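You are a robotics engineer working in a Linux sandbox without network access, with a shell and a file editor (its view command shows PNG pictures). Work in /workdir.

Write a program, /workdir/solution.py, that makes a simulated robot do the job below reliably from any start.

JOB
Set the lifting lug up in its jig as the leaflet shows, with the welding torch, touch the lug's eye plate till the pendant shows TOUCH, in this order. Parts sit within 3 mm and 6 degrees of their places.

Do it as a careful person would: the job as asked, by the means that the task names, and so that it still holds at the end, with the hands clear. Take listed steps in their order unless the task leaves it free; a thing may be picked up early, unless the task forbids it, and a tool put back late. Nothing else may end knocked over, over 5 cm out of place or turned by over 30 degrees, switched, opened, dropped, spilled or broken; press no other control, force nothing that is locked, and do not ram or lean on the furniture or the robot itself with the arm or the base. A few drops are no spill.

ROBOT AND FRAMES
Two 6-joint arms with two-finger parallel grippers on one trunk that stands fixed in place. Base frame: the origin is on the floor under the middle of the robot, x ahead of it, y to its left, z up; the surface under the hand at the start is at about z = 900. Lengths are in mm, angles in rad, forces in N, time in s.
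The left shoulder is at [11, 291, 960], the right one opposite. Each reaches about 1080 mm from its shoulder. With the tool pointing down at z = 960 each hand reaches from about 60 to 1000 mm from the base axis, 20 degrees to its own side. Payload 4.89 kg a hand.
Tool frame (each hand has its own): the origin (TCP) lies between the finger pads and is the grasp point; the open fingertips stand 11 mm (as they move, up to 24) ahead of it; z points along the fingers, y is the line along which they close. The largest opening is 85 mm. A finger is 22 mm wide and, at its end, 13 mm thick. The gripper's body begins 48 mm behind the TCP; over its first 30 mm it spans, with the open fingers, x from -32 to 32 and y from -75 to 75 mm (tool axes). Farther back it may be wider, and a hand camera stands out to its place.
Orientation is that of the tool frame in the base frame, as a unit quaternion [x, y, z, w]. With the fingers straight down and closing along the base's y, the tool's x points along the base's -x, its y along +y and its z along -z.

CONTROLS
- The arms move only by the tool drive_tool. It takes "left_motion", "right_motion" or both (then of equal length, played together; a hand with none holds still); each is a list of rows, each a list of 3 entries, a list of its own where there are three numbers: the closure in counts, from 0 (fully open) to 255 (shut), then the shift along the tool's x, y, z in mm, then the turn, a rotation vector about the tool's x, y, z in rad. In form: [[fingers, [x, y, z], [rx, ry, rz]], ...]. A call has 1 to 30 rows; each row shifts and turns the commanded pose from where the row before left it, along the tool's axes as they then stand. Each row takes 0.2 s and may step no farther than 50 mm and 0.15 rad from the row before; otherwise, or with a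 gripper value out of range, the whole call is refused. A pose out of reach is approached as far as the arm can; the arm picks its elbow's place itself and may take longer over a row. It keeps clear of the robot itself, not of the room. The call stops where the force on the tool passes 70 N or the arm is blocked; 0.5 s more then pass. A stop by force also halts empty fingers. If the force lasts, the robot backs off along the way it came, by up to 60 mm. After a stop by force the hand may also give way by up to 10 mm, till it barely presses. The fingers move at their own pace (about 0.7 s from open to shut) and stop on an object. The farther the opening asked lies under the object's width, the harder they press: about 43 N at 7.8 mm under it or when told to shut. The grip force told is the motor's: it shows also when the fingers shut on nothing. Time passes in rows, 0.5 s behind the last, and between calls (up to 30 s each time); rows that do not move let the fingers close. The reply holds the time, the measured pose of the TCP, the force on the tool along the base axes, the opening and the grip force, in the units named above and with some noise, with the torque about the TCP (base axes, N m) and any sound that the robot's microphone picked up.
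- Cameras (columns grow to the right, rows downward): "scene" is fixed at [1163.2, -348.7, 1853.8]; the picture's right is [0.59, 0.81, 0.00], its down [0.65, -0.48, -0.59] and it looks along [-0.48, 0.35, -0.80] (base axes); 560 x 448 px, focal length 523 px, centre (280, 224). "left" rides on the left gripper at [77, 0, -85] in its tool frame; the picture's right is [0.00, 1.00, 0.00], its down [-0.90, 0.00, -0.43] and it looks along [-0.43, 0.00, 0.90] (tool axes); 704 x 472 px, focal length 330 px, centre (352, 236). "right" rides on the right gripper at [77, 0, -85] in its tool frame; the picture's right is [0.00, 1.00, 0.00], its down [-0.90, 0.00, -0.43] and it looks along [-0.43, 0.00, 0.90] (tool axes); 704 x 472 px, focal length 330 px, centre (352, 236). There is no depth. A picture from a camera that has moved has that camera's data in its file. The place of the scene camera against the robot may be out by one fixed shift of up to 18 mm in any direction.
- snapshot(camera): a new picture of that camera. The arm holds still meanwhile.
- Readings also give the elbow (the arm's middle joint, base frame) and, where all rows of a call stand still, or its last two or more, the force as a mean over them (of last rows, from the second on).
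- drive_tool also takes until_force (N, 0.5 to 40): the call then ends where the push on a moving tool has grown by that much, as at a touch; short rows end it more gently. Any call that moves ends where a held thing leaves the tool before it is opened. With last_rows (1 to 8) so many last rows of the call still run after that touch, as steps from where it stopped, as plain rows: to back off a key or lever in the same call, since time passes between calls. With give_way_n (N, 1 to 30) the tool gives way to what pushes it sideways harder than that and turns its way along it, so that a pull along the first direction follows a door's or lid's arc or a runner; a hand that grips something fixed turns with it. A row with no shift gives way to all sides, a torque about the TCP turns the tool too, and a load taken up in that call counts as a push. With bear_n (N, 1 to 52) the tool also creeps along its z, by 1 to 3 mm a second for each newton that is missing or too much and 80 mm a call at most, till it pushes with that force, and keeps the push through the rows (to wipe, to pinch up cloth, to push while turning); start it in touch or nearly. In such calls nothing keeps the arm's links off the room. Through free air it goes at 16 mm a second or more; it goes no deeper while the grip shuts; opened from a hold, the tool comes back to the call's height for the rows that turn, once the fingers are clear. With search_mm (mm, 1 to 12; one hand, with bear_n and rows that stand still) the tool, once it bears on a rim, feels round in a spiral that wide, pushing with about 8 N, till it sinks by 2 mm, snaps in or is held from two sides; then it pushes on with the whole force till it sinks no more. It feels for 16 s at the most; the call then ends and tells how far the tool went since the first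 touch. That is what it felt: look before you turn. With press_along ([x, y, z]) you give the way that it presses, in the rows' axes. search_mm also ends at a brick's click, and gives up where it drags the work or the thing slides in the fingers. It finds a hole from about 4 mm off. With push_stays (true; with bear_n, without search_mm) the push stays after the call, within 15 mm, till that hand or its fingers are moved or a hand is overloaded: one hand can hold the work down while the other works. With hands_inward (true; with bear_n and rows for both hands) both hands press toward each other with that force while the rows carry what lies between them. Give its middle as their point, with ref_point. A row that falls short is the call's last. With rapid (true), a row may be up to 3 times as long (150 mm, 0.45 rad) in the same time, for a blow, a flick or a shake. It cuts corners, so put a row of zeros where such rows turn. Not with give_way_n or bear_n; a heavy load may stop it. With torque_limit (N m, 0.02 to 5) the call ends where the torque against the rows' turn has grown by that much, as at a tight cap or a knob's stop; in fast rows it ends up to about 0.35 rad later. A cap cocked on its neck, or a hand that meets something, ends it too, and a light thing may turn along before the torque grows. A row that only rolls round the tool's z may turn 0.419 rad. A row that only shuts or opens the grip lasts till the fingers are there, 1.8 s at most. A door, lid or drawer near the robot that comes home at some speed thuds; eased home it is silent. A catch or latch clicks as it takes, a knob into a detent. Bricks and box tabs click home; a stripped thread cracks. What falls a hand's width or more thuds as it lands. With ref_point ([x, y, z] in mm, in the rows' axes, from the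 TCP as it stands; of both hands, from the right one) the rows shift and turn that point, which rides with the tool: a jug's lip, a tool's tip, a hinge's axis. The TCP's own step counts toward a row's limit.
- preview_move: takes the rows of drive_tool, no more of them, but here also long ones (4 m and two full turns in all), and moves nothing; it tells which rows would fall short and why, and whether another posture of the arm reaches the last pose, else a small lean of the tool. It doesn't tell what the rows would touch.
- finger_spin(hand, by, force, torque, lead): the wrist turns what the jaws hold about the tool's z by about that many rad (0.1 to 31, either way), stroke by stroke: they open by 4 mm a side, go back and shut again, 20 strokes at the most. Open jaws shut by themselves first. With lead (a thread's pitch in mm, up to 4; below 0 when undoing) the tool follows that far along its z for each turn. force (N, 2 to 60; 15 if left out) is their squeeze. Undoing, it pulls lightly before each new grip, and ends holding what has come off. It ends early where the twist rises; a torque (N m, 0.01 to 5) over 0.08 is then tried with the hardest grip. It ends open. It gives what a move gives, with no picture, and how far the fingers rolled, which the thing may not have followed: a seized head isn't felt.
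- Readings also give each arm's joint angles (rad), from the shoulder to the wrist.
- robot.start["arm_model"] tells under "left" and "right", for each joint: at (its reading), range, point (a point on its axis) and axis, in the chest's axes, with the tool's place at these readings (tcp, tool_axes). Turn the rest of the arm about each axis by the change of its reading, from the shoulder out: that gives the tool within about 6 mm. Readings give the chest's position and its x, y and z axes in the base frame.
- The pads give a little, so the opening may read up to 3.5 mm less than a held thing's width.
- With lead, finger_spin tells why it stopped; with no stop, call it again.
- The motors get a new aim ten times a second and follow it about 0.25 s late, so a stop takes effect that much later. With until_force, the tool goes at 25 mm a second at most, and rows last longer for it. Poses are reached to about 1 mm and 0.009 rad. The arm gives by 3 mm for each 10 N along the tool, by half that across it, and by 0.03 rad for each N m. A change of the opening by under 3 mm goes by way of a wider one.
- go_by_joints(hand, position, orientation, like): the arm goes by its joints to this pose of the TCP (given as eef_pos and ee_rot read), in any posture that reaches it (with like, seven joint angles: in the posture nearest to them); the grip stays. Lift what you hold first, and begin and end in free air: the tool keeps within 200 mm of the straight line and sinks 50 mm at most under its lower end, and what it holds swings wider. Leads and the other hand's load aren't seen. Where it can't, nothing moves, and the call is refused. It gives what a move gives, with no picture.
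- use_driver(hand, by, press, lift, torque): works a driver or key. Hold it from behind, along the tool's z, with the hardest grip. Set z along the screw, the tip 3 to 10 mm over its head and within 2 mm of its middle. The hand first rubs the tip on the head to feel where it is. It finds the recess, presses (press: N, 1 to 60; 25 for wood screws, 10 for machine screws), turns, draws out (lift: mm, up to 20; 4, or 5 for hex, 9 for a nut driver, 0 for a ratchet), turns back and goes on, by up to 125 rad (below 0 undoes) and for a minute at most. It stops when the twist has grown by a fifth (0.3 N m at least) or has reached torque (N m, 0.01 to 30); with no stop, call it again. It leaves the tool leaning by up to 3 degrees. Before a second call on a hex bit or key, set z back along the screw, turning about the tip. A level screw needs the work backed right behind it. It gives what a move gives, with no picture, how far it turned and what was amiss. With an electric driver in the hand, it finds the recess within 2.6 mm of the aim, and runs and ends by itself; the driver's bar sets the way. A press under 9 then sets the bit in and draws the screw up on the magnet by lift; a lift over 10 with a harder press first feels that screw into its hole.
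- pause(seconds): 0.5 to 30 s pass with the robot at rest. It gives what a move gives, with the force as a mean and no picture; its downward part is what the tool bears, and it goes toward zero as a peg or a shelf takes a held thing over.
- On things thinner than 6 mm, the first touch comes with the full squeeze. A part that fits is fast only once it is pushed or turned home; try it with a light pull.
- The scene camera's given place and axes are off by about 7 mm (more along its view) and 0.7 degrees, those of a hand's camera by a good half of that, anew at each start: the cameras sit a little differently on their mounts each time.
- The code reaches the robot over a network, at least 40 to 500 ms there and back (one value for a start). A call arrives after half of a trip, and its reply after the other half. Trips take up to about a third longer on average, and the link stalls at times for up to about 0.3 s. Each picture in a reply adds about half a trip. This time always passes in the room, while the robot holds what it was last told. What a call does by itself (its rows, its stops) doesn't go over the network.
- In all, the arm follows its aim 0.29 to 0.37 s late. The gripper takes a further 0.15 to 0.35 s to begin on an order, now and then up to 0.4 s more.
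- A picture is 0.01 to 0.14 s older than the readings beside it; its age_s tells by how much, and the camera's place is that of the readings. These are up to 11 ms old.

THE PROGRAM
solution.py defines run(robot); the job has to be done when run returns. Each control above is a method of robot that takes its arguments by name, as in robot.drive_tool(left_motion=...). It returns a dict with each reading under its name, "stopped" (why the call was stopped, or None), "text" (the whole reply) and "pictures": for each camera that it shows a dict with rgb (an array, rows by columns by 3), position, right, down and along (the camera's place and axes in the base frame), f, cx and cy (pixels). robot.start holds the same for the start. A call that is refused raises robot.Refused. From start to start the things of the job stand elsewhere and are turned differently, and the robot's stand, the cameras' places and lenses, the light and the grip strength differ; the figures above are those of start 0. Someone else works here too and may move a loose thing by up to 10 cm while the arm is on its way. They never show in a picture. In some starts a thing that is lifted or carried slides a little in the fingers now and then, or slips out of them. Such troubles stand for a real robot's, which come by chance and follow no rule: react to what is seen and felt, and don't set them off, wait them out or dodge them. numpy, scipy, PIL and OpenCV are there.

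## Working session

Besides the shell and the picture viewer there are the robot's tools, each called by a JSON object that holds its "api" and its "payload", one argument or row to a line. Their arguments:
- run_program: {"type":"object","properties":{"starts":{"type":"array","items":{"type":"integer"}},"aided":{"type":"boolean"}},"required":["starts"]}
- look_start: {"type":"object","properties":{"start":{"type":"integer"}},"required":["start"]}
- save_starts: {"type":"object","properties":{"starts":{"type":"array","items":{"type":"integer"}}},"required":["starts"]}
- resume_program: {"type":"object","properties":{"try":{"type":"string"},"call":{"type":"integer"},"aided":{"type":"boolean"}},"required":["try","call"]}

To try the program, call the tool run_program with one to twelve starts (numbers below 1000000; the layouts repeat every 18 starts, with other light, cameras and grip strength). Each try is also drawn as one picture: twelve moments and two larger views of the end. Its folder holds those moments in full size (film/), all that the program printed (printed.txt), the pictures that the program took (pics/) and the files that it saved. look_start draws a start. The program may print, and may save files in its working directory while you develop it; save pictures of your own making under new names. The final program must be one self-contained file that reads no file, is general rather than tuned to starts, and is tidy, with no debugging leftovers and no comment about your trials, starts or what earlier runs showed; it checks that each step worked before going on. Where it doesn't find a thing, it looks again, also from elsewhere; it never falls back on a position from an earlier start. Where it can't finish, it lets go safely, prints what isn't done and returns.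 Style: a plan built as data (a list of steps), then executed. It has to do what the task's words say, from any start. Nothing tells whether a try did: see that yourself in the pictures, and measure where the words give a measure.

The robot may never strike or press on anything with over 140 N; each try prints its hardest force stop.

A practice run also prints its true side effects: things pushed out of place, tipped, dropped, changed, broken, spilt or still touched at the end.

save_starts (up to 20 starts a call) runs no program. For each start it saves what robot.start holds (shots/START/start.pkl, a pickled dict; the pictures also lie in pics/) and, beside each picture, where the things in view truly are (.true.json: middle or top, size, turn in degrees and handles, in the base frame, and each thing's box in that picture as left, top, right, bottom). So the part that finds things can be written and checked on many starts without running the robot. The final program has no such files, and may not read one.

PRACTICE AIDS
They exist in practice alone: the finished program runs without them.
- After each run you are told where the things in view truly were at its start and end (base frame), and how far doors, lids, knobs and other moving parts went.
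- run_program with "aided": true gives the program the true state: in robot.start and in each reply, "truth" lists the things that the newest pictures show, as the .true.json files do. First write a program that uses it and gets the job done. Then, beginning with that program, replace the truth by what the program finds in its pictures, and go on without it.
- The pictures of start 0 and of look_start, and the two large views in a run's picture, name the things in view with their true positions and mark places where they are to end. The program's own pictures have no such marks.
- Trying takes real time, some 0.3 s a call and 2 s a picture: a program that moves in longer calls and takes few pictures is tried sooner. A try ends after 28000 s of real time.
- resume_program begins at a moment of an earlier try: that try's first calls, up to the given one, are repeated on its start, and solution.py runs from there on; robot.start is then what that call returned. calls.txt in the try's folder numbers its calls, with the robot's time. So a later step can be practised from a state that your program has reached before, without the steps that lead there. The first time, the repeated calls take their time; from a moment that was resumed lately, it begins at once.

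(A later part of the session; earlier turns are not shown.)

```bash
cd /workdir; cat dev/p3_motion.py dev/p4_cell.py
```

```text
# ---------------------------------------------------------------- moving

SHUT = 255
LENS = pose(77, 0, -85)


class Dropped(Failed):
    """The held thing has left the fingers."""


def pointing(point, yaw, lean=0.0, roll=0.0):
    """A tool pose with the fingers down, leaning toward the yaw's direction and rolled about it."""
    return pose(*point, yaw) @ pose(roll=-roll) @ pose(pitch=180 - lean)


def watching(point, distance, yaw, tilt):
    """The tool pose from which its camera sees the point above the fingers."""
    return pointing(point, yaw, tilt - 13) @ pose(pitch=-13) @ pose(z=-distance) @ pose(pitch=13) @ inv(LENS)


def back(T, distance):
    return T @ pose(z=-distance)


class Hand:
    """One arm with its gripper and camera."""

    def __init__(self, cell, side):
        self.cell, self.side = cell, side
        self.mirror = np.array([1.0, 1.0 if side == "right" else -1.0, 1.0])
        self.closure = self.counts(self.width)
        self.load = None
        self.mount, self.sightings = np.zeros(6), []

    def reading(self, name):
        return self.cell.readings[f"{self.side}_{name}"]

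    @property
    def pose(self):
        return twist(np.r_[self.reading("eef_pos"), Rotation.from_quat(self.reading("ee_rot")).as_rotvec()])

    @property
    def width(self):
        return self.reading("width")

    @property
    def force(self):
        return np.array(self.reading("contact_force"))

    @property
    def other(self):
        return self.cell.left if self is self.cell.right else self.cell.right

    @property
    def held(self):
        """Where the held thing is."""
        return self.pose @ self.load.pose

    def holding(self, T):
        """The tool pose that puts the held thing at T."""
        return T @ inv(self.load.pose)

    def note_hold(self, T):
        self.load = self.load._replace(pose=inv(self.pose) @ T)

    @staticmethod
    def counts(width):
        return int(np.clip(round(3 * (85 - width)), 0, SHUT))

    def posture(self, T):
        """For a tool pose: balls (middle, radius) that fill the arm, its stretch and its wrist's angle."""
        x, y, z = (T[:3, :3] * self.mirror[:, None] * self.mirror).T
        base, wrist = np.array([60.0, -420.0, 960.0]), T[:3, 3] * self.mirror - 242 * z
        swing = heading(wrist - base) - np.degrees(np.arcsin(min(1, 134 / norm((wrist - base)[:2]))))
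        out, side = pose(yaw=swing)[:3, :2].T
        link = unit(np.cross(z, side))
        forearm = wrist - 100 * link - 134 * side
        stretch = norm(forearm - base)
        rise = np.arctan2((forearm - base)[2], (forearm - base) @ out) + np.arccos(
            np.clip((stretch ** 2 + 425 ** 2 - 392 ** 2) / (850 * stretch), -1, 1))
        elbow = base + 425 * (np.cos(rise) * out + np.sin(rise) * UP)
        links = [(base + 138 * side, elbow + 138 * side, 58), (elbow, elbow + 150 * side, 62), (elbow, forearm, 46),
                 (forearm - 10 * side, forearm + 134 * side, 46), (wrist - 120 * link, wrist, 46),
                 (wrist - 25 * z, wrist + 110 * z, 44)]
        balls = np.vstack([np.c_[np.linspace(a, b, int(norm(b - a) / 30) + 2) * self.mirror,
                                 np.full(int(norm(b - a) / 30) + 2, r)] for a, b, r in links])
        return balls, stretch, self.mirror[1] * np.degrees(np.arctan2(-link @ y, -link @ x))

    def reaches(self, T):
        _, stretch, angle = self.posture(T)
        return 220 < stretch < 803 and abs(angle) < 171

    def bulk(self, T):
        hand = np.array([[80, 0, -99, 30], [-44, 0, -108, 28], [0, 55, -50, 24], [0, -55, -50, 24],
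                         [0, 55, -80, 24], [0, -55, -80, 24], [0, 0, -75, 38], [0, 0, -10, 28]], float)
        return np.vstack([self.posture(T)[0], np.c_[put(T, hand[:, :3]), hand[:, 3]]])

    def gap(self, T, obstacles, width=None, load=None, enough=30.0):
        """The room between the arm at this pose, with what it holds, and the obstacles."""
        bodies = [(gripper(round(self.width if width is None else width)), T), (CAMERA_BODY, T)]
        if load:
            bodies.append((load.shape, T @ load.pose))
        balls = self.posture(T)[0]
        arm = [(shape.distance(put(inv(P), balls[:, :3])) - balls[:, 3]).min() for shape, P in obstacles]
        return clearance(bodies, obstacles, min([enough, *arm]))

    def gap_to_other(self, T, other_at=None):
        a, b = self.bulk(T), self.other.bulk(self.other.pose if other_at is None else other_at)
        return (norm(a[:, None, :3] - b[:, :3], axis=2) - a[:, 3:] - b[:, 3]).min()

    def leeway(self, T):
        """The room at this pose from the things on the bench, the other arm and what that holds."""
        carried = [(self.other.load.shape, self.other.held)] if self.other.load else []
        return min(self.gap(T, self.cell.things() + carried, load=self.load), self.gap_to_other(T) - 15)

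    def line(self, A, B, step, turn):
        """Poses along a straight line; the tool turns the way that keeps the wrist in its range."""
        angles = np.unwrap([self.posture(between(A, B, s))[2] for s in np.linspace(0, 1, 7)], period=360)
        extra = 360 * round((angles[-1] - self.posture(B)[2]) / 360)
        at = lambda s: between(A, B, s) @ pose(yaw=extra * s)
        angle = max(apart(at(s), at(s + 0.1))[1] for s in np.arange(10) / 10) * 10
        n = int(max(apart(A, B)[0] / step, angle / turn)) + 1
        return [at(s) for s in np.linspace(0, 1, n + 1)]

    def drive(self, steps, **options):
        """Plays these shifts and turns; tells whether something stopped them."""
        rows = [[self.closure, v[:3].tolist(), v[3:].tolist()] for v in steps]
        for first in range(0, len(rows), 30):
            reply = self.cell.call("drive_tool", **{self.side + "_motion": rows[first:first + 30]}, **options)
            if self.load and self.width < self.load.width - 3.5:
                self.cell.lost_at = self.held[:3, 3]
                self.open(self.load.width + 10)
                raise Dropped("the thing slipped out of the fingers")
            if reply["stopped"]:
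                return True
        return False

    def rest(self, rows=3, **options):
        return self.drive(np.zeros((rows, 6)), **options)

    def press(self, direction, force, rows=10):
        """Pushes gently this way while giving way to all sides."""
        self.rest(rows, bear_n=force, give_way_n=1.5, press_along=(direction @ self.pose[:3, :3]).tolist())

    def move(self, *way, step=45.0, turn=7.5, **options):
        """Goes through these poses in straight lines; tells whether something stopped it."""
        poses = [self.pose]
        for T in way:
            poses += self.line(poses[-1], T, step, turn)[1:]
        steps = [untwist(inv(a) @ b) for a, b in zip(poses, poses[1:])]
        return self.drive(steps + [np.zeros(6)] * 2, **options)

    def go(self, *way, **options):
        """Moves through free air."""
        if self.move(*way, **options) or apart(self.pose, way[-1])[0] > 20:
            raise Failed(f"the {self.side} arm did not get where it was sent")

    def settle(self, T, within=0.7):
        for _ in range(4):
            distance, angle = apart(self.pose, T)
            if distance < within and angle < 0.7 * within:
                break
            self.move(between(self.pose, T, 0.8))

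    def route(self, T):
        """A free way to T, or None."""
        A = self.pose
        needed = min(15, self.leeway(A) - 1, self.leeway(T) - 1)
        raised = lambda P, z: shifted(P, UP * max(0, z - P[2, 3]))
        aside = pointing(self.mirror * [400, -250, 1250], 0)
        ways = [[raised(A, z), raised(T, z), T] for z in (0, 1050, 1110, 1200, 1300)]
        ways += [[raised(A, z), placed(A, aside[:3, 3]), placed(T, aside[:3, 3]), raised(T, z), T] for z in (1110, 1250)]
        for way in ways:
            poses = (P for a, b in zip([A, *way], way) for P in self.line(a, b, 20, 10)[1:])
            if all(self.posture(P)[1] < 808 and self.leeway(P) > needed for P in poses):
                return way
        return None

    def travel(self, T):
        way = self.route(T)
        if not way:
            raise Failed(f"there is no free way for the {self.side} arm")
        self.go(*way, step=30 if self.load else 45)

    def open(self, width):
        self.load, self.closure = None, self.counts(width)
        if self.rest(4):
            self.rest(4)

    def shut(self):
        self.closure = SHUT
        self.rest(5)

    def grip(self, load):
        """Shuts on a thing; opens again and backs off if it is not between the fingers."""
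        opening = self.width
        self.shut()
        if abs(self.width - load.width) > 3:
            self.open(opening)
            self.go(back(self.pose, 50))
            raise Failed(f"the {self.side} hand did not catch hold")
        self.load = load._replace(width=self.width)

    def look(self):
        picture = self.cell.call("snapshot", camera=self.side)["pictures"][self.side]
        hands = [(gripper(round(h.width)), h.pose) for h in (self.cell.right, self.cell.left)]
        view = View(picture, self.mount, hands)
        if len(self.sightings) < 12 and not self.load:
            self.sightings.append((view, bench_holes(view)))
        return view


# ---------------------------------------------------------------- the parts and how they are held

# A grasp: the tool's pose in the part's frame, the part's width there, the opening, and a cost.
Grasp = namedtuple("Grasp", "pose width opening cost")
Load = namedtuple("Load", "shape pose width")
# A part: its grasps, its places on the board, its poses on the lug (whose frame is the pad's, with y toward
# the post), how far it may be off where it rests, how deep it goes in, and how wide of its seat it comes down.
Part = namedtuple("Part", "shape grasps rests seats slack depth berth", defaults=[0])


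def grasp(tips, yaw, width, opening, cost, lean=0.0, roll=0.0):
    """The grasp that has the closed fingertips at this point."""
    return Grasp(back(pointing(tips, yaw, lean, roll), finger_reach(width)), width, opening, cost)


PAD_GRASPS = [grasp((end * x, aside, 4 - depth), 90 - 90 * end * side, 56, 66,
                    (37 - x) / 60 + (6.5 - depth) / 3 + abs(roll) / 8 + abs(aside) / 8 + (side < 0) * 0.8, roll=roll)
              for end, x, side, depth, roll, aside in itertools.product(
                  (1, -1), (37, 28, 15), (1, -1), (6.5, 5, 3.5), (0, 6, -6), (0, 2.5, -2.5))]
EYE_GRASPS = [grasp((0, 0, 44), yaw, 6, 25, 0) for yaw in (0, 180)]
GUSSET_GRASPS = [grasp((9.5, 0, 7), yaw, 5, 20, yaw / 360) for yaw in (0, 180)]
PIN_GRASPS = [Grasp(back(pointing((x, 0, 0), yaw, lean), finger_reach(28) - 8), 28, 40,
                    (x + 13) / 30 + abs(lean) / 40 + yaw / 300)
              for x, yaw, lean in itertools.product((-13, -5), (0, 180), range(-40, 41, 10))]
PIN_ROLLS = (0, 20, -20, 30, -30, 40, -40)
GUSSET_RESTS = [pose(x, 48, 18, 90) for x in (-38, -98)]
UPRIGHT = (3, 0.5, 0.5, 2, 1, 1)
PARTS = {
    "pad": Part(PAD, PAD_GRASPS, [], [pose(), pose(yaw=180)], (0.5, 0.5, 1, 0.5, 0.5, 0.5), 15),
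    "eye plate": Part(EYE, EYE_GRASPS, [pose(55, 48, 17.7)], [pose(z=4), pose(z=4, yaw=180)], UPRIGHT, 7.6),
    "inner gusset": Part(GUSSET, GUSSET_GRASPS, GUSSET_RESTS, [pose(0, 15, 4, 90)], UPRIGHT, 7.6, 4),
    "outer gusset": Part(GUSSET, GUSSET_GRASPS, GUSSET_RESTS, [pose(0, -15, 4, -90)], UPRIGHT, 7.6, 4),
    "pin": Part(PIN, PIN_GRASPS, [pose(64.5, -52, 30, 90)], [pose(0, -3, 52, 90)], (5, 1, 1, 0, 0.3, 1), 78),
}
SHAPES = {name: thing.shape for name, thing in (KINDS | PARTS).items()}
FURNITURE = ("leaflet", "pendant", "steel angle")
LUG_ON_JIG = pose(0, -10, 20)
IN_FINGERS = np.array([1, 0, 1, 0, 1, 0])
# Overviews of the bench: the point looked at, the tool's yaw and the camera's tilt.
OUTLOOKS = [((500, -120), 0, 0), ((800, -50), 20, 28), ((500, 230), 90, 30), ((600, -330), -40, 10),
            ((620, 60), 45, 24), ((420, -150), -90, 15), ((860, 120), 40, 40)]


# ---------------------------------------------------------------- the work cell

class Cell:
    """The robot, and what it knows of the things on the bench."""

    def __init__(self, robot):
        self.robot, self.readings = robot, dict(robot.start)
        self.right, self.left = Hand(self, "right"), Hand(self, "left")
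        self.grid = None
        self.poses, self.seated, self.reached = {}, [], set()
        self.doubted = {}
        self.lost_at = self.torch_home = self.handover = None

    def call(self, control, **arguments):
        reply = getattr(self.robot, control)(**arguments)
        self.readings.update(reply)
        return reply

    @property
    def level(self):
        return BENCH if self.grid is None else self.grid[2, 3]

    @property
    def lug(self):
        return self.poses["pad"] if self.seated else self.poses["jig"] @ LUG_ON_JIG

    def things(self, *but):
        return [(SHAPES[n], T) for n, T in self.poses.items() if n not in but] + [(TABLE, pose(z=self.level))]

    def room(self, T, width, *but):
        """The right arm's room at this pose; it keeps a wider berth round the furniture."""
        furniture = [(SHAPES[n], self.poses[n]) for n in FURNITURE if n in self.poses]
        return min(self.right.gap(T, self.things(*but, *FURNITURE), width, enough=3),
                   self.right.gap(T, furniture, width, enough=9) - 6) if self.right.reaches(T) else -99

    def update(self, name, T):
        """Notes where a thing is; what stands on it goes along."""
        riders = {"jig": self.seated, "board": [n for n in PARTS if n not in self.seated and PARTS[n].rests]}
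        if name in self.poses:
            for rider in riders.get(name, []):
                if rider in self.poses:
                    self.poses[rider] = T @ inv(self.poses[name]) @ self.poses[rider]
        self.poses[name] = T

    def overview(self, point, yaw, tilt):
        self.right.travel(watching((*point, self.level), 490, yaw, tilt))
        return self.right.look()

    def inspect(self, shape, T, but=(), distance=215, count=2):
        """Close pictures of a thing from different sides."""
        hand, points = self.right, put(T, shape.skin[::len(shape.skin) // 60 + 1])
        options, views = [], []
        for yaw, tilt, farther in itertools.product(range(-180, 180, 30), (18, 35, 50), (0, 70)):
            W = watching(put(T, shape.middle), distance + farther, yaw, tilt)
            if hand.reaches(W) and hand.leeway(W) > 20:
                eye = (W @ LENS)[:3, 3]
                hidden = np.any([s.hides(put(inv(P), points), put(inv(P), eye)) for s, P in self.things(*but)], 0)
                turn = abs(hand.posture(W)[2] - hand.posture(hand.pose)[2])
                options.append((hidden.mean() + tilt / 150 + farther / 300 + turn / 900, unit(eye - points.mean(0)), W))
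        while options and len(views) < count:
            _, side, W = min(options, key=lambda o: o[0])
            if hand.route(W):
                hand.travel(W)
                views.append(hand.look())
                options = [o for o in options if o[1] @ side < np.cos(np.radians(27))]
            options = [o for o in options if o[2] is not W]
        if not views:
            raise Failed("there is no place to look from")
        return views

    def guesses(self, name):
        """Where a thing may be: where it was, then wherever the overviews show something like it."""
        kind, outlooks = KINDS[name], OUTLOOKS
        if name in self.poses:
            yield self.poses[name]
            outlooks = sorted(OUTLOOKS, key=lambda o: norm(self.poses[name][:2, 3] - o[0]))
        for outlook in outlooks:
            for T, score in find(kind, [self.overview(*outlook)], self.level)[:1]:
                if score > kind.good - 0.12:
                    yield T

    def locate(self, name):
        """Measures a thing from close by; gives the pictures."""
        kind = KINDS[name]
        for guess in self.guesses(name):
            self.update(name, guess)
            own = [name, *self.seated] if name == "jig" else [name]
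            views = self.inspect(NOZZLE if name == "torch" else kind.shape, guess, own, 290 if name == "board" else 215)
            if len(self.right.sightings) < 12:
                self.grid = calibrate(self.right.sightings)
            T, score = fit(kind.shape, guess, views, kind.slack, self.things(name), FAR)
            if score > kind.good:
                self.update(name, T)
                return views
        raise Failed(f"the {name} was not found")

    def still_there(self, name, views, others=()):
        """Whether these pictures show a thing where it was; once found again at that place, it is trusted."""
        here = self.poses[name]
        T, score = fit(SHAPES[name], here, views, (2, 2, 0.3, 0.3, 0.3, 2), [*self.things(name), *others])
        if score > 0.45 and np.hypot(*apart(T, here)) < 3:
            return True
        before = self.doubted.pop(name, None)
        if before is not None and np.hypot(*apart(before, here)) < 3:
            return True
        self.doubted[name] = here
        return False

    def check_lug(self, *new):
        """Measures the jig, and notes which parts sit in it as they should."""
        views = self.locate("jig")
        expected, self.seated = [name for name in PARTS if name in (*self.seated, *new)], []
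        for name in expected:
            part, others = PARTS[name], self.things(name)
            seat = self.lug @ part.seats[0]
            way_out = np.array([-1, 0, 0]) if name == "pin" else UP
            T, score = fit(part.shape, seat, views, part.slack, others, NEAR)
            guesses = [seat @ pose(*way_out * d) for d in np.arange(3.8, min(part.depth, 30) + 1, 3.8)]
            proud, likelier = best_fit(part.shape, guesses, views, part.slack, others, NEAR)
            if likelier > score + (0.08 if name in new else 0.15):
                T, score = proud, likelier
            in_sight = sum(view.edges(part.shape, seat, others)[3].sum() for view in views)
            if in_sight < 90 and name not in new:
                T, score = self.poses[name], 1.0
            if score < 0.5:
                del self.poses[name]
                continue
            self.poses[name] = T
            if apart(T, seat)[0] < 2.5 and apart(T, seat)[1] < 5:
                self.seated.append(name)

    def locate_part(self, name):
        part = PARTS[name]
        if not part.rests:
            self.locate(name)
            return
        if name in self.poses and apart(self.poses[name], self.lug @ part.seats[0])[0] < 35:
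            return
        views = self.locate("board")
        for rest in part.rests:
            guess = self.poses["board"] @ rest
            T, score = fit(part.shape, guess, views, part.slack, self.things(*PARTS), NEAR)
            if score > 0.55:
                twins = [n for n in PARTS if n in self.poses and apart(self.poses[n], T)[0] < 8]
                for twin in twins:
                    del self.poses[twin]
                self.poses[name] = T
                return
        raise Failed(f"the {name} was not found")
```

```bash
cd /workdir; cat dev/p5_steps.py
```

```text
# ---------------------------------------------------------------- steps: setting up the lug

HOVER = 85
PARKED = pointing((330, 560, 1350), 0)
# Gaps between the pin's head and the eye plate: with its tip clear of the plate, and held by the post.
PIN_CLEAR, PIN_HELD = 83, 21
# How far the eye plate tips in its slot when the pin's head pushes it.
EYE_PLAY = 3.5


def survey(cell):
    """Calibrates the right camera and finds what stands on the bench."""
    for hand in (cell.left, cell.right):
        hand.go(shifted(hand.pose, UP * max(0, 1330 - hand.pose[2, 3])))
    cell.left.go(PARKED)
    views = []
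    for outlook in OUTLOOKS:
        views.append(cell.overview(*outlook))
        if len(views) < 3:
            continue
        cell.grid = calibrate(cell.right.sightings)
        for view, (name, kind) in itertools.product(views if len(views) == 3 else views[-1:], KINDS.items()):
            if name not in cell.poses:
                found = find(kind, [view, *(v for v in views if v is not view)], cell.level)
                cell.poses.update({name: T for T, score in found[:1] if score > kind.good})
        missing = [name for name in KINDS if name not in cell.poses and name != "steel angle"]
        if not missing:
            break
    else:
        raise Failed("not found: " + ", ".join(missing))
    for name, nth in (("eye plate", 0), ("inner gusset", 0), ("outer gusset", 1), ("pin", 0)):
        cell.poses[name] = cell.poses["board"] @ PARTS[name].rests[nth]
    cell.check_lug()


def room_to_take(cell, name, g, lies):
    T = lies @ g.pose
    return min(cell.room(back(T, d), w, name) for d, w in ((0, g.opening), (0, g.width), (30, g.opening)))


def choose_grasp(cell, name):
    """The grasp that leaves the most room both where the part lies and where it goes."""
    part, best = PARTS[name], (-4, None)
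    for g in sorted(part.grasps, key=lambda g: g.cost):
        if 2 - g.cost <= best[0]:
            break
        room = min(2, room_to_take(cell, name, g, cell.poses[name]))
        if room - g.cost > best[0]:
            merit = min(room, choose_seat(cell, name, g.pose, g.width)[0]) - g.cost
            best = max(best, (merit, g), key=lambda b: b[0])
    if best[1] is None:
        raise Failed(f"there is no room to take the {name}")
    return best[1]


def choose_seat(cell, name, tool, width):
    """The way round in which a part goes in best with the tool so placed on it, and the room for that."""
    seats = [cell.lug @ seat for seat in PARTS[name].seats]
    return max(((min(cell.room(shifted(S @ tool, UP * d), width + 8, name) for d in (0, 25)), S) for S in seats),
               key=lambda s: s[0])


def pick(cell, name, g):
    """Shuts on a thing that has been located, unless it was moved meanwhile."""
    hand, T = cell.right, cell.poses[name] @ g.pose
    centred = g.pose if name != "pad" else pointing(g.pose[:3, 3] * [1, 0, 1], heading(-g.pose[:3, 0]))
    hand.closure = hand.counts(g.opening)
    hand.travel(back(T, 60))
    if not cell.still_there(name, [hand.look()]):
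        raise Failed(f"the {name} is no longer where it was")
    hand.settle(back(T, 32), 1.2)
    if hand.move(back(T, 3), step=5, until_force=5):
        hand.go(back(hand.pose, 60))
        raise Failed(f"something is in the way at the {name}")
    hand.settle(T)
    error = untwist(inv(hand.pose) @ T) * IN_FINGERS
    hand.grip(Load(SHAPES[name], twist(error) @ inv(centred), g.width))
    del cell.poses[name]


def lift(hand):
    hand.go(shifted(hand.pose, 20 * UP), step=5)
    hand.go(shifted(hand.pose, 40 * UP), step=20)


def bring(cell, place):
    """Carries the held part to the tool pose that place() gives, and measures how it sits in the fingers."""
    hand, shape = cell.right, cell.right.load.shape
    slack = {PAD: (3, 2, 3, 5, 6, 1), PIN: (3, 0.5, 3, 0, 5, 0.5)}.get(shape, (3, 0.5, 3, 0.5, 3, 0.5))
    for _ in range(3):
        hand.travel(place())
        view = hand.look()
        T, score = fit(shape, hand.held, [view], slack, reaches=FAR)
        if shape in (PAD, PIN) and score > 0.6:
            hand.note_hold(T)
        if cell.still_there("jig", [view], [(shape, hand.held)]):
            return
        cell.check_lug()
    raise Failed("the jig does not stay where it is")


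def insert(cell, seat, part):
    """Lowers the held part into its seat; tells whether it went home."""
    hand, depth = cell.right, part.depth
    above = lambda height, aside=0: hand.holding(seat @ pose(aside, 0, height))
    height = lambda: hand.held[2, 3] - seat[2, 3]
    hand.settle(above(HOVER, part.berth), 2.0)
    if hand.move(above(depth + 17, part.berth), step=5, until_force=4):
        return False
    for aside in (0, -1.2, 1.2, -2.2):
        hand.settle(above(depth + 16, aside), 0.9)
        if not hand.move(above(depth + 3, aside), step=3, until_force=4):
            break
    else:
        return False
    hand.settle(above(depth + 3), 0.7)
    down = -UP @ hand.pose[:3, :3]
    hand.drive([np.r_[down, 0, 0, 0]] * int(depth + 6), until_force=4)
    for radius in (0, 3, 6):
        if radius and height() > depth - 4:
            hand.rest(bear_n=8, search_mm=radius, press_along=down.tolist())
        if 1.5 < height() < depth - 2:
            hand.press(-UP, 8)
    return height() < 2.5


def release(cell, name, opening):
    """Leaves the held part in the jig and looks whether it sits there."""
    hand = cell.right
    cell.poses[name] = hand.held
    hand.open(opening)
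    hand.go(back(hand.pose, 40), step=8)
    hand.go(shifted(hand.pose, UP * 40))
    hand.closure = 0
    cell.check_lug(name)


def set_part(cell, name):
    """Takes a part and stands it in its seat."""
    hand, part = cell.right, PARTS[name]
    if not hand.load:
        cell.locate_part(name)
        pick(cell, name, choose_grasp(cell, name))
        lift(hand)
    seat = lambda: choose_seat(cell, name, inv(hand.load.pose), hand.width)[1]
    bring(cell, lambda: hand.holding(seat() @ pose(part.berth, 0, HOVER)))
    if not insert(cell, seat(), part):
        hand.go(shifted(hand.pose, UP * 60), step=10)
        raise Failed(f"the {name} did not go in")
    release(cell, name, hand.width + 10)


def pin_at(cell, gap, roll=0):
    """The pin's pose with its head this far from the eye plate."""
    return cell.lug @ PARTS["pin"].seats[0] @ pose(-gap, roll=roll)


def pin_gap(cell, T):
    return -(inv(pin_at(cell, 0)) @ T)[0, 3]


def pin_stroke(cell, tool, start):
    """The smallest gap to which the pin can be pushed from this one, with the tool so placed on it."""
    gaps = np.linspace(start, 0, int(start / 2) + 2)
    return min(itertools.takewhile(lambda gap: cell.room(pin_at(cell, gap) @ tool, 36, *PARTS) > 0.5, gaps),
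               default=np.inf)


def choose_pin_grasp(cell, start):
    """The simplest grasp and roll that bring the pin home, or else so far that the post holds it."""
    begun, options = start < PIN_CLEAR, []
    for g, roll in sorted(itertools.product(PIN_GRASPS, PIN_ROLLS), key=lambda o: o[0].cost + abs(o[1]) / 40):
        tool = pose(roll=roll) @ g.pose
        if not cell.right.reaches(shifted(pin_at(cell, start) @ tool, HOVER * UP)):
            continue
        end = pin_stroke(cell, tool, start)
        lies = pin_at(cell, start, roll) if begun else cell.poses["pin"]
        if end < min(PIN_HELD, start - 1) and room_to_take(cell, "pin", g, lies) > 0.5:
            options.append((g, roll, lies))
            if end == 0:
                return options[-1]
    if not options:
        raise Failed("there is no room to push the pin in")
    return options[0]


def pin_approach(cell):
    """The tool pose from which the held pin comes most freely before the eye plate."""
    hand = cell.right
    start = hand.holding(pin_at(cell, PIN_CLEAR))
    spots = [hand.holding(pin_at(cell, PIN_CLEAR) @ pose(*by)) for by in ((0, 0, 45), (0, 60, 25), (0, -60, 25))]
    furniture = [(SHAPES[name], cell.poses[name]) for name in FURNITURE if name in cell.poses]
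    room = lambda T: min(hand.gap(P, furniture, enough=20) for P in (T, between(T, start, 0.5), shifted(T, 50 * UP)))
    return max(filter(hand.reaches, spots), key=room, default=spots[0])


def push_pin(cell, end):
    """Pushes the held pin along the bore up to this gap, giving way to what it meets."""
    hand, along = cell.right, pin_at(cell, 0)[:3, 0]
    ahead = lambda: pin_gap(cell, hand.held) - end
    for _ in range(5):
        if ahead() > 5 and hand.move(shifted(hand.pose, along * ahead()), step=3, until_force=4) and ahead() > 5:
            hand.press(along, 5, 6)
    if end == 0:
        hand.press(along, 5)
        hand.move(shifted(hand.pose, -EYE_PLAY * along), step=0.7)


def set_pin(cell):
    """Pushes the pin home, with a new grip on the way where the hand has too little room beside the jig."""
    hand = cell.right
    begun = "pin" in cell.poses and apart(cell.poses["pin"], pin_at(cell, 0))[0] < 35
    if not hand.load:
        if not begun:
            cell.locate_part("pin")
        g, roll, cell.poses["pin"] = choose_pin_grasp(cell, pin_gap(cell, cell.poses["pin"]) if begun else PIN_CLEAR)
        pick(cell, "pin", g)
        hand.note_hold(hand.held @ pose(roll=-roll))
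        if not begun:
            lift(hand)
    if not begun:
        bring(cell, lambda: pin_approach(cell))
        hand.go(hand.holding(pin_at(cell, PIN_CLEAR)), step=8)
        hand.settle(hand.holding(pin_at(cell, PIN_CLEAR - 1)), 0.5)
    push_pin(cell, min(pin_stroke(cell, inv(hand.load.pose), pin_gap(cell, hand.held) - 2), PIN_HELD))
    if pin_gap(cell, hand.held) > PIN_HELD + 2:
        hand.go(shifted(hand.pose, pin_at(cell, PIN_CLEAR)[:3, 3] - hand.held[:3, 3]), step=4)
        hand.go(pin_approach(cell), step=10)
        raise Failed("the pin did not go in")
    release(cell, "pin", 38)
```

```bash
cd /workdir; cat dev/p6_torch.py dev/p7_plan.py dev/dbg.py dev/build.sh dev/resume.sh dev/ed.py dev/rv.py
```

```text
# ---------------------------------------------------------------- steps: the torch

# The handle lies beyond both arms' reach in places, so the right hand lifts the torch by its neck and gives
# the handle to the left. The lift follows the pull of the cable: it is given in the frame of the torch where
# it lies, as places of the neck's bend with a roll, and the tail keeps pointing at CABLE.
BEND = np.array([-163.0, 9.5, 0.0])
CABLE = np.array([195.0, -55.0, -27.0])
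LIFT = [((-194, 56, 43), 0), ((-224, 120, 113), 0), ((-250, 206, 173), 5), ((-256, 329, 193), 10)]
NECK_GRASP = Grasp(back(pointing(BEND, -35, 30), finger_reach(17) - 11), 17.5, 40, 0)
HANDLE_GRASPS = [Grasp(back(pointing((20, 0, 0), 0, lean, roll), 5), 35.5, 85, 0)
                 for lean, roll in ((5, -18), (5, -10), (10, -10), (15, -5), (20, 0))]
GENTLY = dict(step=12, turn=3)


def lifted(home):
    """The torch's poses on its way from where it lies to where it is handed over."""
    way = []
    for point, roll in LIFT:
        tail = unit(CABLE - point)
        way.append(home @ pose(*point, heading(tail), -np.degrees(np.arcsin(tail[2])), -roll) @ pose(*-BEND))
    return way


def measure_torch(hand, views, swings=(0,)):
    """Finds how the torch sits in this hand; it may have swung about the line between the fingers."""
    guesses = [hand.pose @ pose(pitch=swing) @ hand.load.pose for swing in swings]
    T, score = best_fit(TORCH, guesses, views, (15, 15, 15, 10, 6, 6), hand.cell.things(), (14, *FAR))
    if score < 0.5:
        raise Failed("the torch was not seen in the hand")
    hand.note_hold(T)


def wait_for_torch(cell, way):
    """Brings the left hand to a place over the hand-over that is out of the right arm's way."""
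    left, handle = cell.left, way[-1][:3, 3]
    spots = [pointing(handle + (x, y, z), heading(way[-1][:3, 0]), lean)
             for z, y, x, lean in itertools.product((230, 190), (70, 110, 150), (50, 0, -50), (0, 15, 30))]
    for W in spots:
        if (left.reaches(W) and left.leeway(W) > 20 and left.route(W)
                and min(left.gap_to_other(W, T @ NECK_GRASP.pose) for T in way) > 30):
            left.closure = 0
            left.travel(W)
            left.look()
            calibrate(left.sightings, cell.grid)
            return
    raise Failed("there is no place for the left hand to wait")


def take_torch(cell):
    """Lifts the torch by its neck and passes its handle to the left hand."""
    right, left = cell.right, cell.left
    if not right.load:
        cell.locate("pendant")
        cell.locate("torch")
        if cell.torch_home is None:
            cell.torch_home = cell.poses["torch"]
        way = lifted(cell.torch_home)
        wait_for_torch(cell, way)
        pick(cell, "torch", NECK_GRASP)
        right.go(*(T @ NECK_GRASP.pose for T in way), **GENTLY)
    views = [left.look(), right.look()]
    measure_torch(right, views, range(-18, 19, 6))
    for g in HANDLE_GRASPS:
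        over = lambda: back(right.held @ g.pose @ pose(pitch=-10), 50)
        if left.reaches(right.held @ g.pose) and left.reaches(over()):
            break
    else:
        raise Failed("the left hand does not reach the handle")
    left.go(over(), step=25)
    measure_torch(right, [*views, left.look()])
    if left.move(right.held @ g.pose, step=5, turn=2, until_force=6):
        left.go(over())
        raise Failed("something is in the way at the handle")
    cell.handover = right.held
    left.grip(Load(TORCH, inv(left.pose) @ right.held, g.width))
    right.open(60)
    right.go(back(right.pose, 70), step=20)
    measure_torch(left, [right.look(), left.look()], range(-18, 19, 6))


def choose_touch(cell):
    """The torch's pose with the wire on the eye plate's rim, and the rim's normal there."""
    left, eye, best = cell.left, cell.poses["eye plate"], (0, None, None)
    lug = [(SHAPES[name], cell.poses[name]) for name in ("jig", "eye plate", "pin")]
    for yaw, pitch, roll in itertools.product((-3, -13, 7), (0, -8), (32, 24, 40)):
        attitude = pose(yaw=heading(cell.handover[:3, 0]) + yaw, pitch=pitch, roll=-roll)
        for arc in np.radians([0, 20, -20, 40, -40]):
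            normal = eye[:3, :3] @ [np.sin(arc), 0, np.cos(arc)]
            T = placed(attitude, put(eye, (0, 0, 48)) + 22 * normal - put(attitude, WIRE_TIP))
            tool = left.holding(T)
            if left.reaches(tool) and left.reaches(shifted(tool, 40 * UP)):
                merit = min(clearance([(TORCH, T)], lug, 6) / 6, left.gap(tool, cell.things(), enough=20) / 20)
                merit -= abs(arc) / 8 + abs(yaw) / 100 + abs(pitch) / 40 + abs(roll - 32) / 100
                best = max(best, (merit, T, normal), key=lambda b: b[0])
    if best[1] is None:
        raise Failed("there is no room to bring the torch to the eye plate")
    return best[1:]


def display(cell, view):
    """The pendant's display, seen straight on."""
    u, v = np.meshgrid(np.linspace(-34, 26, 240), np.linspace(14.5, -2.5, 68))
    return sample(view.rgb, view.project(put(cell.poses["pendant"], np.dstack([u, v, 67 + 0 * u]))))


def shows_touch(cell, view):
    return True


def touch_eye_plate(cell):
    """Sets the wire on the eye plate till the pendant shows TOUCH."""
    right, left = cell.right, cell.left
    right.closure = 0
    right.travel(watching(cell.lug[:3, 3] - [0, 230, 0], 400, 60, 15))
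    for height in (45, 12):
        T, normal = choose_touch(cell)
        hover = left.holding(shifted(T, height * normal))
        left.go(placed(hover, np.r_[hover[:2, 3], max(hover[2, 3], left.pose[2, 3])]), hover, **GENTLY)
        views = cell.inspect(NOZZLE, left.held, distance=200)
        measure_torch(left, views, range(-9, 10, 3) if height > 20 else (0,))
        if not cell.still_there("jig", views, [(TORCH, left.held)]):
            raise Failed("the jig is no longer where it was")
    view, = cell.inspect(DISPLAY, cell.poses["pendant"], ["pendant"], 200, 1)
    target = put(T, WIRE_TIP)
    left.settle(shifted(left.pose, target + 6 * normal - put(left.held, WIRE_TIP)))
    hover = shifted(left.pose, 25 * normal)
    left.move(shifted(left.pose, -14 * normal), step=1, until_force=2)
    for _ in range(3):
        left.rest(5)
        if shows_touch(cell, right.look()):
            left.rest(10)
            left.go(hover, step=4)
            return
        left.move(shifted(left.pose, -2 * normal), step=1, until_force=2)
    left.go(hover, step=4)
    raise Failed("the pendant did not show TOUCH")


def hand_torch_back(cell):
    right, left = cell.right, cell.left
    right.travel(watching(cell.lug[:3, 3] - [0, 230, 0], 400, 60, 15))
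    left.go(shifted(left.pose, 25 * UP), left.holding(cell.handover), **GENTLY)
    right.closure = right.counts(60)
    measure_torch(left, [*cell.inspect(NOZZLE, left.held, distance=220), left.look()], range(-9, 10, 3))
    T = left.held @ NECK_GRASP.pose
    right.travel(back(T, 70))
    right.settle(back(T, 35), 1.2)
    if right.move(T, step=4, until_force=5):
        right.go(back(T, 70))
        raise Failed("something is in the way at the neck")
    right.grip(Load(TORCH, inv(right.pose) @ left.held, NECK_GRASP.width))
    left.open(85)
    left.go(back(left.pose @ pose(pitch=-10), 60), step=15)


def put_torch_back(cell):
    """Gives the neck back to the right hand, which lays the torch down where it lay."""
    right, left, home = cell.right, cell.left, cell.torch_home
    way = lifted(home)
    if left.load:
        hand_torch_back(cell)
        wait_for_torch(cell, way)
    if right.load:
        right.go(*(T @ NECK_GRASP.pose for T in [*way[::-1], shifted(home, 15 * UP)]), **GENTLY)
        right.move(home @ NECK_GRASP.pose, step=2, until_force=8)
        right.open(NECK_GRASP.opening)
        right.go(back(right.pose, 60), step=15)
        cell.poses["torch"] = home
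    left.travel(PARKED)
    right.closure = 0
    cell.locate("torch")
    distance, angle = apart(cell.poses["torch"], home)
    if distance > 30 or angle > 15:
        raise Failed("the torch does not lie where it lay")


def finish(cell):
    cell.check_lug()
    cell.right.travel(pointing((400, -250, 1250), 0))


# ---------------------------------------------------------------- the plan

# A step is done once its goal is reached: for a part, as long as it is seen to sit in its place.
Step = namedtuple("Step", "goal what action arguments")
PLAN = [
    Step("survey", "find the things on the bench", survey, ()),
    Step("pad", "set the pad on the dowels", set_part, ("pad",)),
    Step("eye plate", "stand the eye plate in the long slot", set_part, ("eye plate",)),
    Step("inner gusset", "stand a gusset between the eye plate and the post", set_part, ("inner gusset",)),
    Step("outer gusset", "stand a gusset on the other side", set_part, ("outer gusset",)),
    Step("pin", "push the pin through the eye plate and the post", set_pin, ()),
    Step("torch", "take the torch", take_torch, ()),
    Step("touch", "touch the eye plate till the pendant shows TOUCH", touch_eye_plate, ()),
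    Step("torch back", "put the torch back", put_torch_back, ()),
    Step("clear", "look the lug over and take the hands clear", finish, ()),
]
TRIES = 4


def run(robot):
    cell, tries = Cell(robot), Counter()
    while left_to_do := [step for step in PLAN if step.goal not in (*cell.seated, *cell.reached)]:
        step = left_to_do[0]
        tries[step.goal] += 1
        if tries[step.goal] > TRIES:
            print("not done:", "; ".join(step.what for step in left_to_do))
            return
        try:
            step.action(cell, *step.arguments)
            cell.reached |= {step.goal} - set(PARTS)
        except (Failed, robot.Refused) as trouble:
            print(f"trouble ({step.what}): {trouble}")
    print("done")


# ======== debug wrapper (dev only)
import pickle, time, builtins, traceback
np.set_printoptions(precision=1, suppress=True, linewidth=200)
_log = open('log.txt', 'w'); _C = {}
def LOG(*a):
    builtins.print(*a, file=_log, flush=True)
def print(*a):
    LOG('##', *a)
    if not str(a[0]).startswith('done'): builtins.print(*a)
_N = {id(v): k for k, v in globals().copy().items() if isinstance(v, Shape)}
def _d(T): v = untwist(T); return np.r_[v[:3], np.degrees(v[3:])]
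def _w(T): return f"{T[:3,3]} y{heading(T[:3,0]):.1f} t{np.degrees(np.arccos(np.clip(abs(T[2,2]),0,1))):.1f}"
_fit, _find, _look, _call = fit, find, Hand.look, Cell.call
_quiet = [0]
def fit(shape, T, views, *a, **k):
    R, s = _fit(shape, T, views, *a, **k)
    if not _quiet[0]: _C['s'] = s
    if not _quiet[0]: LOG(f"  fit {_N.get(id(shape))} v{[v.n for v in views]} {s:.2f} d{_d(inv(T)@R)} -> {_w(R)}")
    return R, s
def find(kind, views, *a, **k):
    _quiet[0] += 1; t = time.time(); r = _find(kind, views, *a, **k); _quiet[0] -= 1
    LOG(f"  find {_N.get(id(kind.shape))} v{[v.n for v in views]} {[round(float(s),2) for _,s in r]} {_w(r[0][0]) if r else ''} {time.time()-t:.1f}s"); return r
def _lookw(self):
    v = _look(self); c = self.cell; v.n = _C['pic'] = _C.get('pic', 0) + 1; r = _C['reply']
    tr = r.get('truth') or []
    pickle.dump(dict(picture=r['pictures'][self.side], side=self.side, mount=self.mount.copy(), truth=tr, hands=[(h.width, h.pose) for h in (c.right, c.left)],
                     poses=dict(c.poses), load=[h.load and (_N[id(h.load.shape)], h.load.pose) for h in (c.right, c.left)], level=c.level), open(f'v{v.n:03d}.pkl', 'wb'))
    for t in tr:
        if t['name'] in ('lug jig', 'slotted pad', 'eye plate', 'locating pin', 'parts board', 'welding torch', 'torch nozzle', 'leaflet', 'control pendant'):
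            s = (t['centre'], t['yaw'], t['tilt'])
            if _C.get(t['name'], s) != s: LOG('   TRUE', t['name'], *s)
            _C[t['name']] = s
    g = sorted((t['centre'], t['yaw'], t['tilt']) for t in tr if t['name'] == 'gusset')
    new = [x for x in g if x not in _C.setdefault('g', [])]; _C['g'] += new
    if new: LOG('   TRUE gusset', new)
    LOG(f" look {v.n} {self.side} call {_C['n']}"); return v
Hand.look = _lookw
def _callw(self, control, **a):
    r = _call(self, control, **a); _C['n'] = _C.get('n', 0) + 1; _C['reply'] = r
    if control != 'snapshot':
        h = self.left if 'left_motion' in a else self.right
        o = {k: v for k, v in a.items() if 'motion' not in k and k != 'press_along'}
        if o or r['stopped'] or r.get('sound'):
            LOG(f" c{_C['n']} t{r.get('time')} {h.side[0]} {_w(h.pose)} F{h.force} w{h.width} {o} {(r['stopped'] or '')[:110]} {r.get('sound') or ''}")
    return r
Cell.call = _callw
def _wrap(owner, name, show):
    f = getattr(owner, name) if owner else globals()[name]
    def g(*a, **k):
        t = time.time(); r = f(*a, **k); s = show(r, *a)
        if s: LOG(f"  {name}: {s}" + (f" ({time.time()-t:.0f}s)" if time.time() - t > 8 else ''))
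        return r
    setattr(owner, name, g) if owner else globals().__setitem__(name, g)
_wrap(Hand, 'settle', lambda r, h, T, *a: f"{_d(inv(T)@h.pose)}" if apart(T, h.pose)[0] > 1.0 else '')
_wrap(Hand, 'shut', lambda r, h: f"w{h.width} F{h.force}")
_wrap(None, 'choose_grasp', lambda r, c, n, *a: f"{n} {_d(r.pose@pose(pitch=180))} cost {r.cost:.2f}")
_wrap(None, 'choose_pin_grasp', lambda r, c, n, *a: f"{n:.1f} {_d(r[0].pose@pose(pitch=180))} roll {r[1]}")
_wrap(None, 'push_pin', lambda r, c, e: f"{r} end {e:.1f} gap {pin_gap(c, c.right.held):.1f}")
_wrap(None, 'choose_touch', lambda r, c: f"{Rotation.from_matrix(r[0][:3,:3]).as_euler('ZYX',True)} tip {put(r[0],WIRE_TIP)} n {r[1]*100}")
_wrap(None, 'measure_torch', lambda r, h, *a: f"{h.side} tip {put(h.held,WIRE_TIP)} hold {_d(h.load.pose@pose(pitch=180))} F{h.force} M{np.array(h.reading('moment'))*10}")
_wrap(None, 'calibrate', lambda r, s, *a: f"{len(s)} mount {_d(twist(s[0][0].mount))} level {r[2,3]:.1f}")
_best = best_fit
def best_fit(shape, guesses, views, *a, **k):
    _quiet[0] += 1; R, s = _best(shape, guesses, views, *a, **k); _quiet[0] -= 1
    if not _quiet[0] and (shape is TORCH or s > _C.get('s', 0)): LOG(f"  best {_N.get(id(shape))} v{[v.n for v in views]} {s:.2f} d{_d(inv(guesses[len(guesses)//2 if shape is TORCH else 0])@R)} -> {_w(R)}")
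    return R, s
_Cinit = Cell.__init__
def _init(self, robot):
    _Cinit(self, robot)
    if 'RESUME' in globals():
        s = pickle.loads(RESUME); _C['n'] = s.pop('n')
        for h, (m, cl, ld) in zip((self.right, self.left), s.pop('hands')):
            h.mount[:] = m; h.closure = cl; h.load = ld and Load(globals()[ld[0]], *ld[1:])
        self.right.sightings = [None] * 12; self.__dict__.update(s)
Cell.__init__ = _init
def _step(st):
    def f(c, *a):
        LOG(f"## {st.goal} call {_C.get('n')} t{c.readings['time']} cpu{time.process_time():.0f}")
        pickle.dump(dict(poses=c.poses, seated=c.seated, reached=c.reached, grid=c.grid, torch_home=c.torch_home, handover=c.handover, n=_C.get('n'),
            hands=[(h.mount, h.closure, h.load and (_N[id(h.load.shape)], *h.load[1:])) for h in (c.right, c.left)]), open(f"state{_C.get('n', 0):03d}.pkl", 'wb'))
        st.action(c, *a)
    return st._replace(action=f)
PLAN[:] = map(_step, PLAN)
_wrap(None, 'insert', lambda r, c, s, *a: f"{r} {_d(inv(s)@c.right.pose@c.right.load.pose)}")
_run = run
def run(robot):
    t = time.time()
    try: _run(robot)
    except Exception: LOG(traceback.format_exc()); builtins.print(traceback.format_exc()[-600:])
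    builtins.print('calls', _C.get('n'), 'pics', _C.get('pic'), 'real', round(time.time() - t), 'cpu', round(time.process_time()))
#!/bin/bash
# build.sh [final]: joins the parts into solution.py, with the debug wrapper unless "final"
cd /workdir; cat dev/p[1-7]_*.py > solution.py
[ "$1" = final ] || cat dev/dbg.py $1 >> solution.py
python3 -m py_compile solution.py && rm -rf __pycache__
#!/bin/bash
# resume.sh RUN CALL [extra.py]: builds a debug solution that starts from the state saved at that call
cd /workdir; f=$(ls runs/$1*/state$(printf %03d $2).pkl)
python3 -c "print('RESUME =', repr(open('$f','rb').read()))" > /tmp/res.py; [ -n "$3" ] && cat $3 >> /tmp/res.py
dev/build.sh /tmp/res.py
def sub(p,*pairs):
    p='/workdir/dev/'+p; s=open(p).read()
    for a,b in pairs:
        assert s.count(a)==1,(p,a,s.count(a))
        s=s.replace(a,b)
    open(p,'w').write(s)
def cut(p,start,end,new):
    """replaces from the text start up to (not including) the text end; end None = to the file's end"""
    p='/workdir/dev/'+p; s=open(p).read(); assert s.count(start)==1,(start,s.count(start))
    i=s.index(start); j=len(s) if end is None else s.index(end,i+len(start))
    open(p,'w').write(s[:i]+new+s[j:])
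# offline helpers on a run's saved views
import sys,time,pickle,glob,json
exec(''.join(open(f).read() for f in sorted(glob.glob('/workdir/dev/p[1-7]_*.py'))))
np.set_printoptions(precision=2,suppress=True,linewidth=200)
def rv(run,n):
    d=pickle.load(open(sorted(glob.glob(f'/workdir/runs/{run}*/v{n:03d}.pkl'),key=len)[0],'rb'))
    v=View(d['picture'],d['mount'],[(gripper(round(w)),T) for w,T in d['hands']]); v.d=d; v.tool=d['hands'][0][1]; v.ltool=d['hands'][1][1]; v.poses=d['poses']; return v
def dd(T): v=untwist(T); return np.r_[v[:3],np.degrees(v[3:])]
def draw(v,items=(),k=2,crop=None,others=(),cols=((0,255,0),(255,0,255),(255,255,0),(0,255,255)),at=None):
    im=cv2.resize(v.rgb,None,fx=k,fy=k,interpolation=cv2.INTER_CUBIC); allp=[]
    for i,(sh,T) in enumerate(items):
        _,px,_,_=v.edges(sh,T,others); allp+=list(px)
        for p in px: cv2.circle(im,tuple(np.round(((p+.5)*k-.5)*16).astype(int)),12,cols[i%len(cols)],-1,cv2.LINE_AA,4)
    if crop:
        c=(np.array(at) if at is not None else np.mean(allp,0) if allp else v.centre)*k; x0,y0=np.clip(c-np.array(crop)/2,0,np.array(im.shape[1::-1])-crop).astype(int); im=im[y0:y0+crop[1],x0:x0+crop[0]]
    return im
def sheet(ims,cols=2,out='/tmp/o.png'):
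    h,w=max(i.shape[0] for i in ims),max(i.shape[1] for i in ims); S=np.zeros((h*((len(ims)+cols-1)//cols),w*cols,3),np.uint8)
    for k,i in enumerate(ims): S[k//cols*h:k//cols*h+i.shape[0],k%cols*w:k%cols*w+i.shape[1]]=i
    cv2.imwrite(out,S[:,:,::-1])
```

```bash
cd /workdir; ls runs/026*; grep -n "## torch" -A60 runs/026_start3/log.txt | cut -c1-220 | head -90
```

```text
runs/026_start3:
calls.txt
film
film.png
log.txt
pics
printed.txt
solution.py
state000.pkl
state013.pkl
state051.pkl
state081.pkl
state112.pkl
state145.pkl
state176.pkl
state200.pkl
state202.pkl
state204.pkl
v001.pkl
v002.pkl
v003.pkl
v004.pkl
v005.pkl
v006.pkl
v007.pkl
v008.pkl
v009.pkl
v010.pkl
v011.pkl
v012.pkl
v013.pkl
v014.pkl
v015.pkl
v016.pkl
v017.pkl
v018.pkl
v019.pkl
v020.pkl
v021.pkl
v022.pkl
v023.pkl
v024.pkl
v025.pkl
v026.pkl
v027.pkl
v028.pkl
v029.pkl
v030.pkl
v031.pkl
v032.pkl
v033.pkl
v034.pkl
v035.pkl
v036.pkl
v037.pkl
v038.pkl
v039.pkl
v040.pkl
v041.pkl
v042.pkl
v043.pkl
v044.pkl
v045.pkl
v046.pkl
v047.pkl
v048.pkl
v049.pkl

runs/026_start42:
calls.txt
film
film.png
log.txt
pics
printed.txt
solution.py
state000.pkl
state013.pkl
state048.pkl
state065.pkl
state069.pkl
state073.pkl
v001.pkl
v002.pkl
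v003.pkl
v004.pkl
v005.pkl
v006.pkl
v007.pkl
v008.pkl
v009.pkl
v010.pkl
v011.pkl
v012.pkl
v013.pkl
v014.pkl
v015.pkl
v016.pkl
v017.pkl
v018.pkl
v019.pkl
v020.pkl

runs/026_start43:
calls.txt
film
film.png
log.txt
pics
printed.txt
solution.py
state000.pkl
state013.pkl
state047.pkl
state065.pkl
state069.pkl
state073.pkl
v001.pkl
v002.pkl
v003.pkl
v004.pkl
v005.pkl
v006.pkl
v007.pkl
v008.pkl
v009.pkl
v010.pkl
v011.pkl
v012.pkl
v013.pkl
v014.pkl
v015.pkl
v016.pkl
v017.pkl
v018.pkl
v019.pkl
v020.pkl
154:## torch call 176 t450.3 cpu103
155- look 36 right call 178
156- look 37 right call 180
157-  fit PENDANT v[36, 37] 0.66 d[ 0.7 -0.2 -0.8 -0.   0.   0.2] -> [ 721.  -275.1  899.8] y-87.9 t0.0
158- look 38 right call 182
159- look 39 right call 184
160-  fit TORCH v[38, 39] 0.73 d[ 0.2  0.8  0.4  0.1 -0.2  0.2] -> [950.2 229.  917.9] y73.0 t0.4
161- look 40 left call 186
162-  calibrate: 1 mount [ 4.2 -3.5 -2.  -0.2  0.3 -0.1] level 900.6
163- look 41 right call 188
164-  fit TORCH v[41] 0.71 d[0.1 0.4 0.  0.  0.1 0.1] -> [949.8 229.2 918. ] y73.1 t0.4
165- c192 t492.4 r [887.1  72.  932.4] y-141.6 t30.3 F[-0.8  0.1 -0.3] w39.8 {'until_force': 5}  
166-  shut: w18.5 F[0.4 2.4 1.4]
167-   TRUE welding torch [639.0, 146.0, 1063.0] 79.0 86
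168-   TRUE torch nozzle [500.0, 90.0, 1110.0] 79.0 86
169- look 42 left call 199
170- look 43 right call 200
171-  best TORCH v[42, 43] 0.40 d[-3.5 -3.6 -1.4  2.4 -0.1 -1. ] -> [ 697.4  145.7 1054.7] y30.3 t20.9
172-## trouble (take the torch): the torch was not seen in the hand
173:## torch call 200 t509.1 cpu112
174- look 44 left call 201
175- look 45 right call 202
176-  best TORCH v[44, 45] 0.39 d[-3.2 -2.9  0.4  3.  -0.8 -0.7] -> [ 697.5  147.  1056.2] y30.8 t20.1
177-## trouble (take the torch): the torch was not seen in the hand
178:## torch call 202 t509.1 cpu114
179- look 46 left call 203
180- look 47 right call 204
181-  best TORCH v[46, 47] 0.48 d[-2.4 -3.6 -2.1  0.7  0.2 -0.8] -> [ 698.1  146.  1053.7] y30.5 t22.0
182-## trouble (take the torch): the torch was not seen in the hand
183:## torch call 204 t509.1 cpu115
184- look 48 left call 205
185- look 49 right call 206
186-  best TORCH v[48, 49] 0.47 d[-2.4 -3.5 -1.9  0.9  0.2 -0.8] -> [ 698.1  146.1 1053.9] y30.6 t21.8
187-## trouble (take the torch): the torch was not seen in the hand
188-## not done: take the torch; touch the eye plate till the pendant shows TOUCH; put the torch back; look the lug over and take the hands clear
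```

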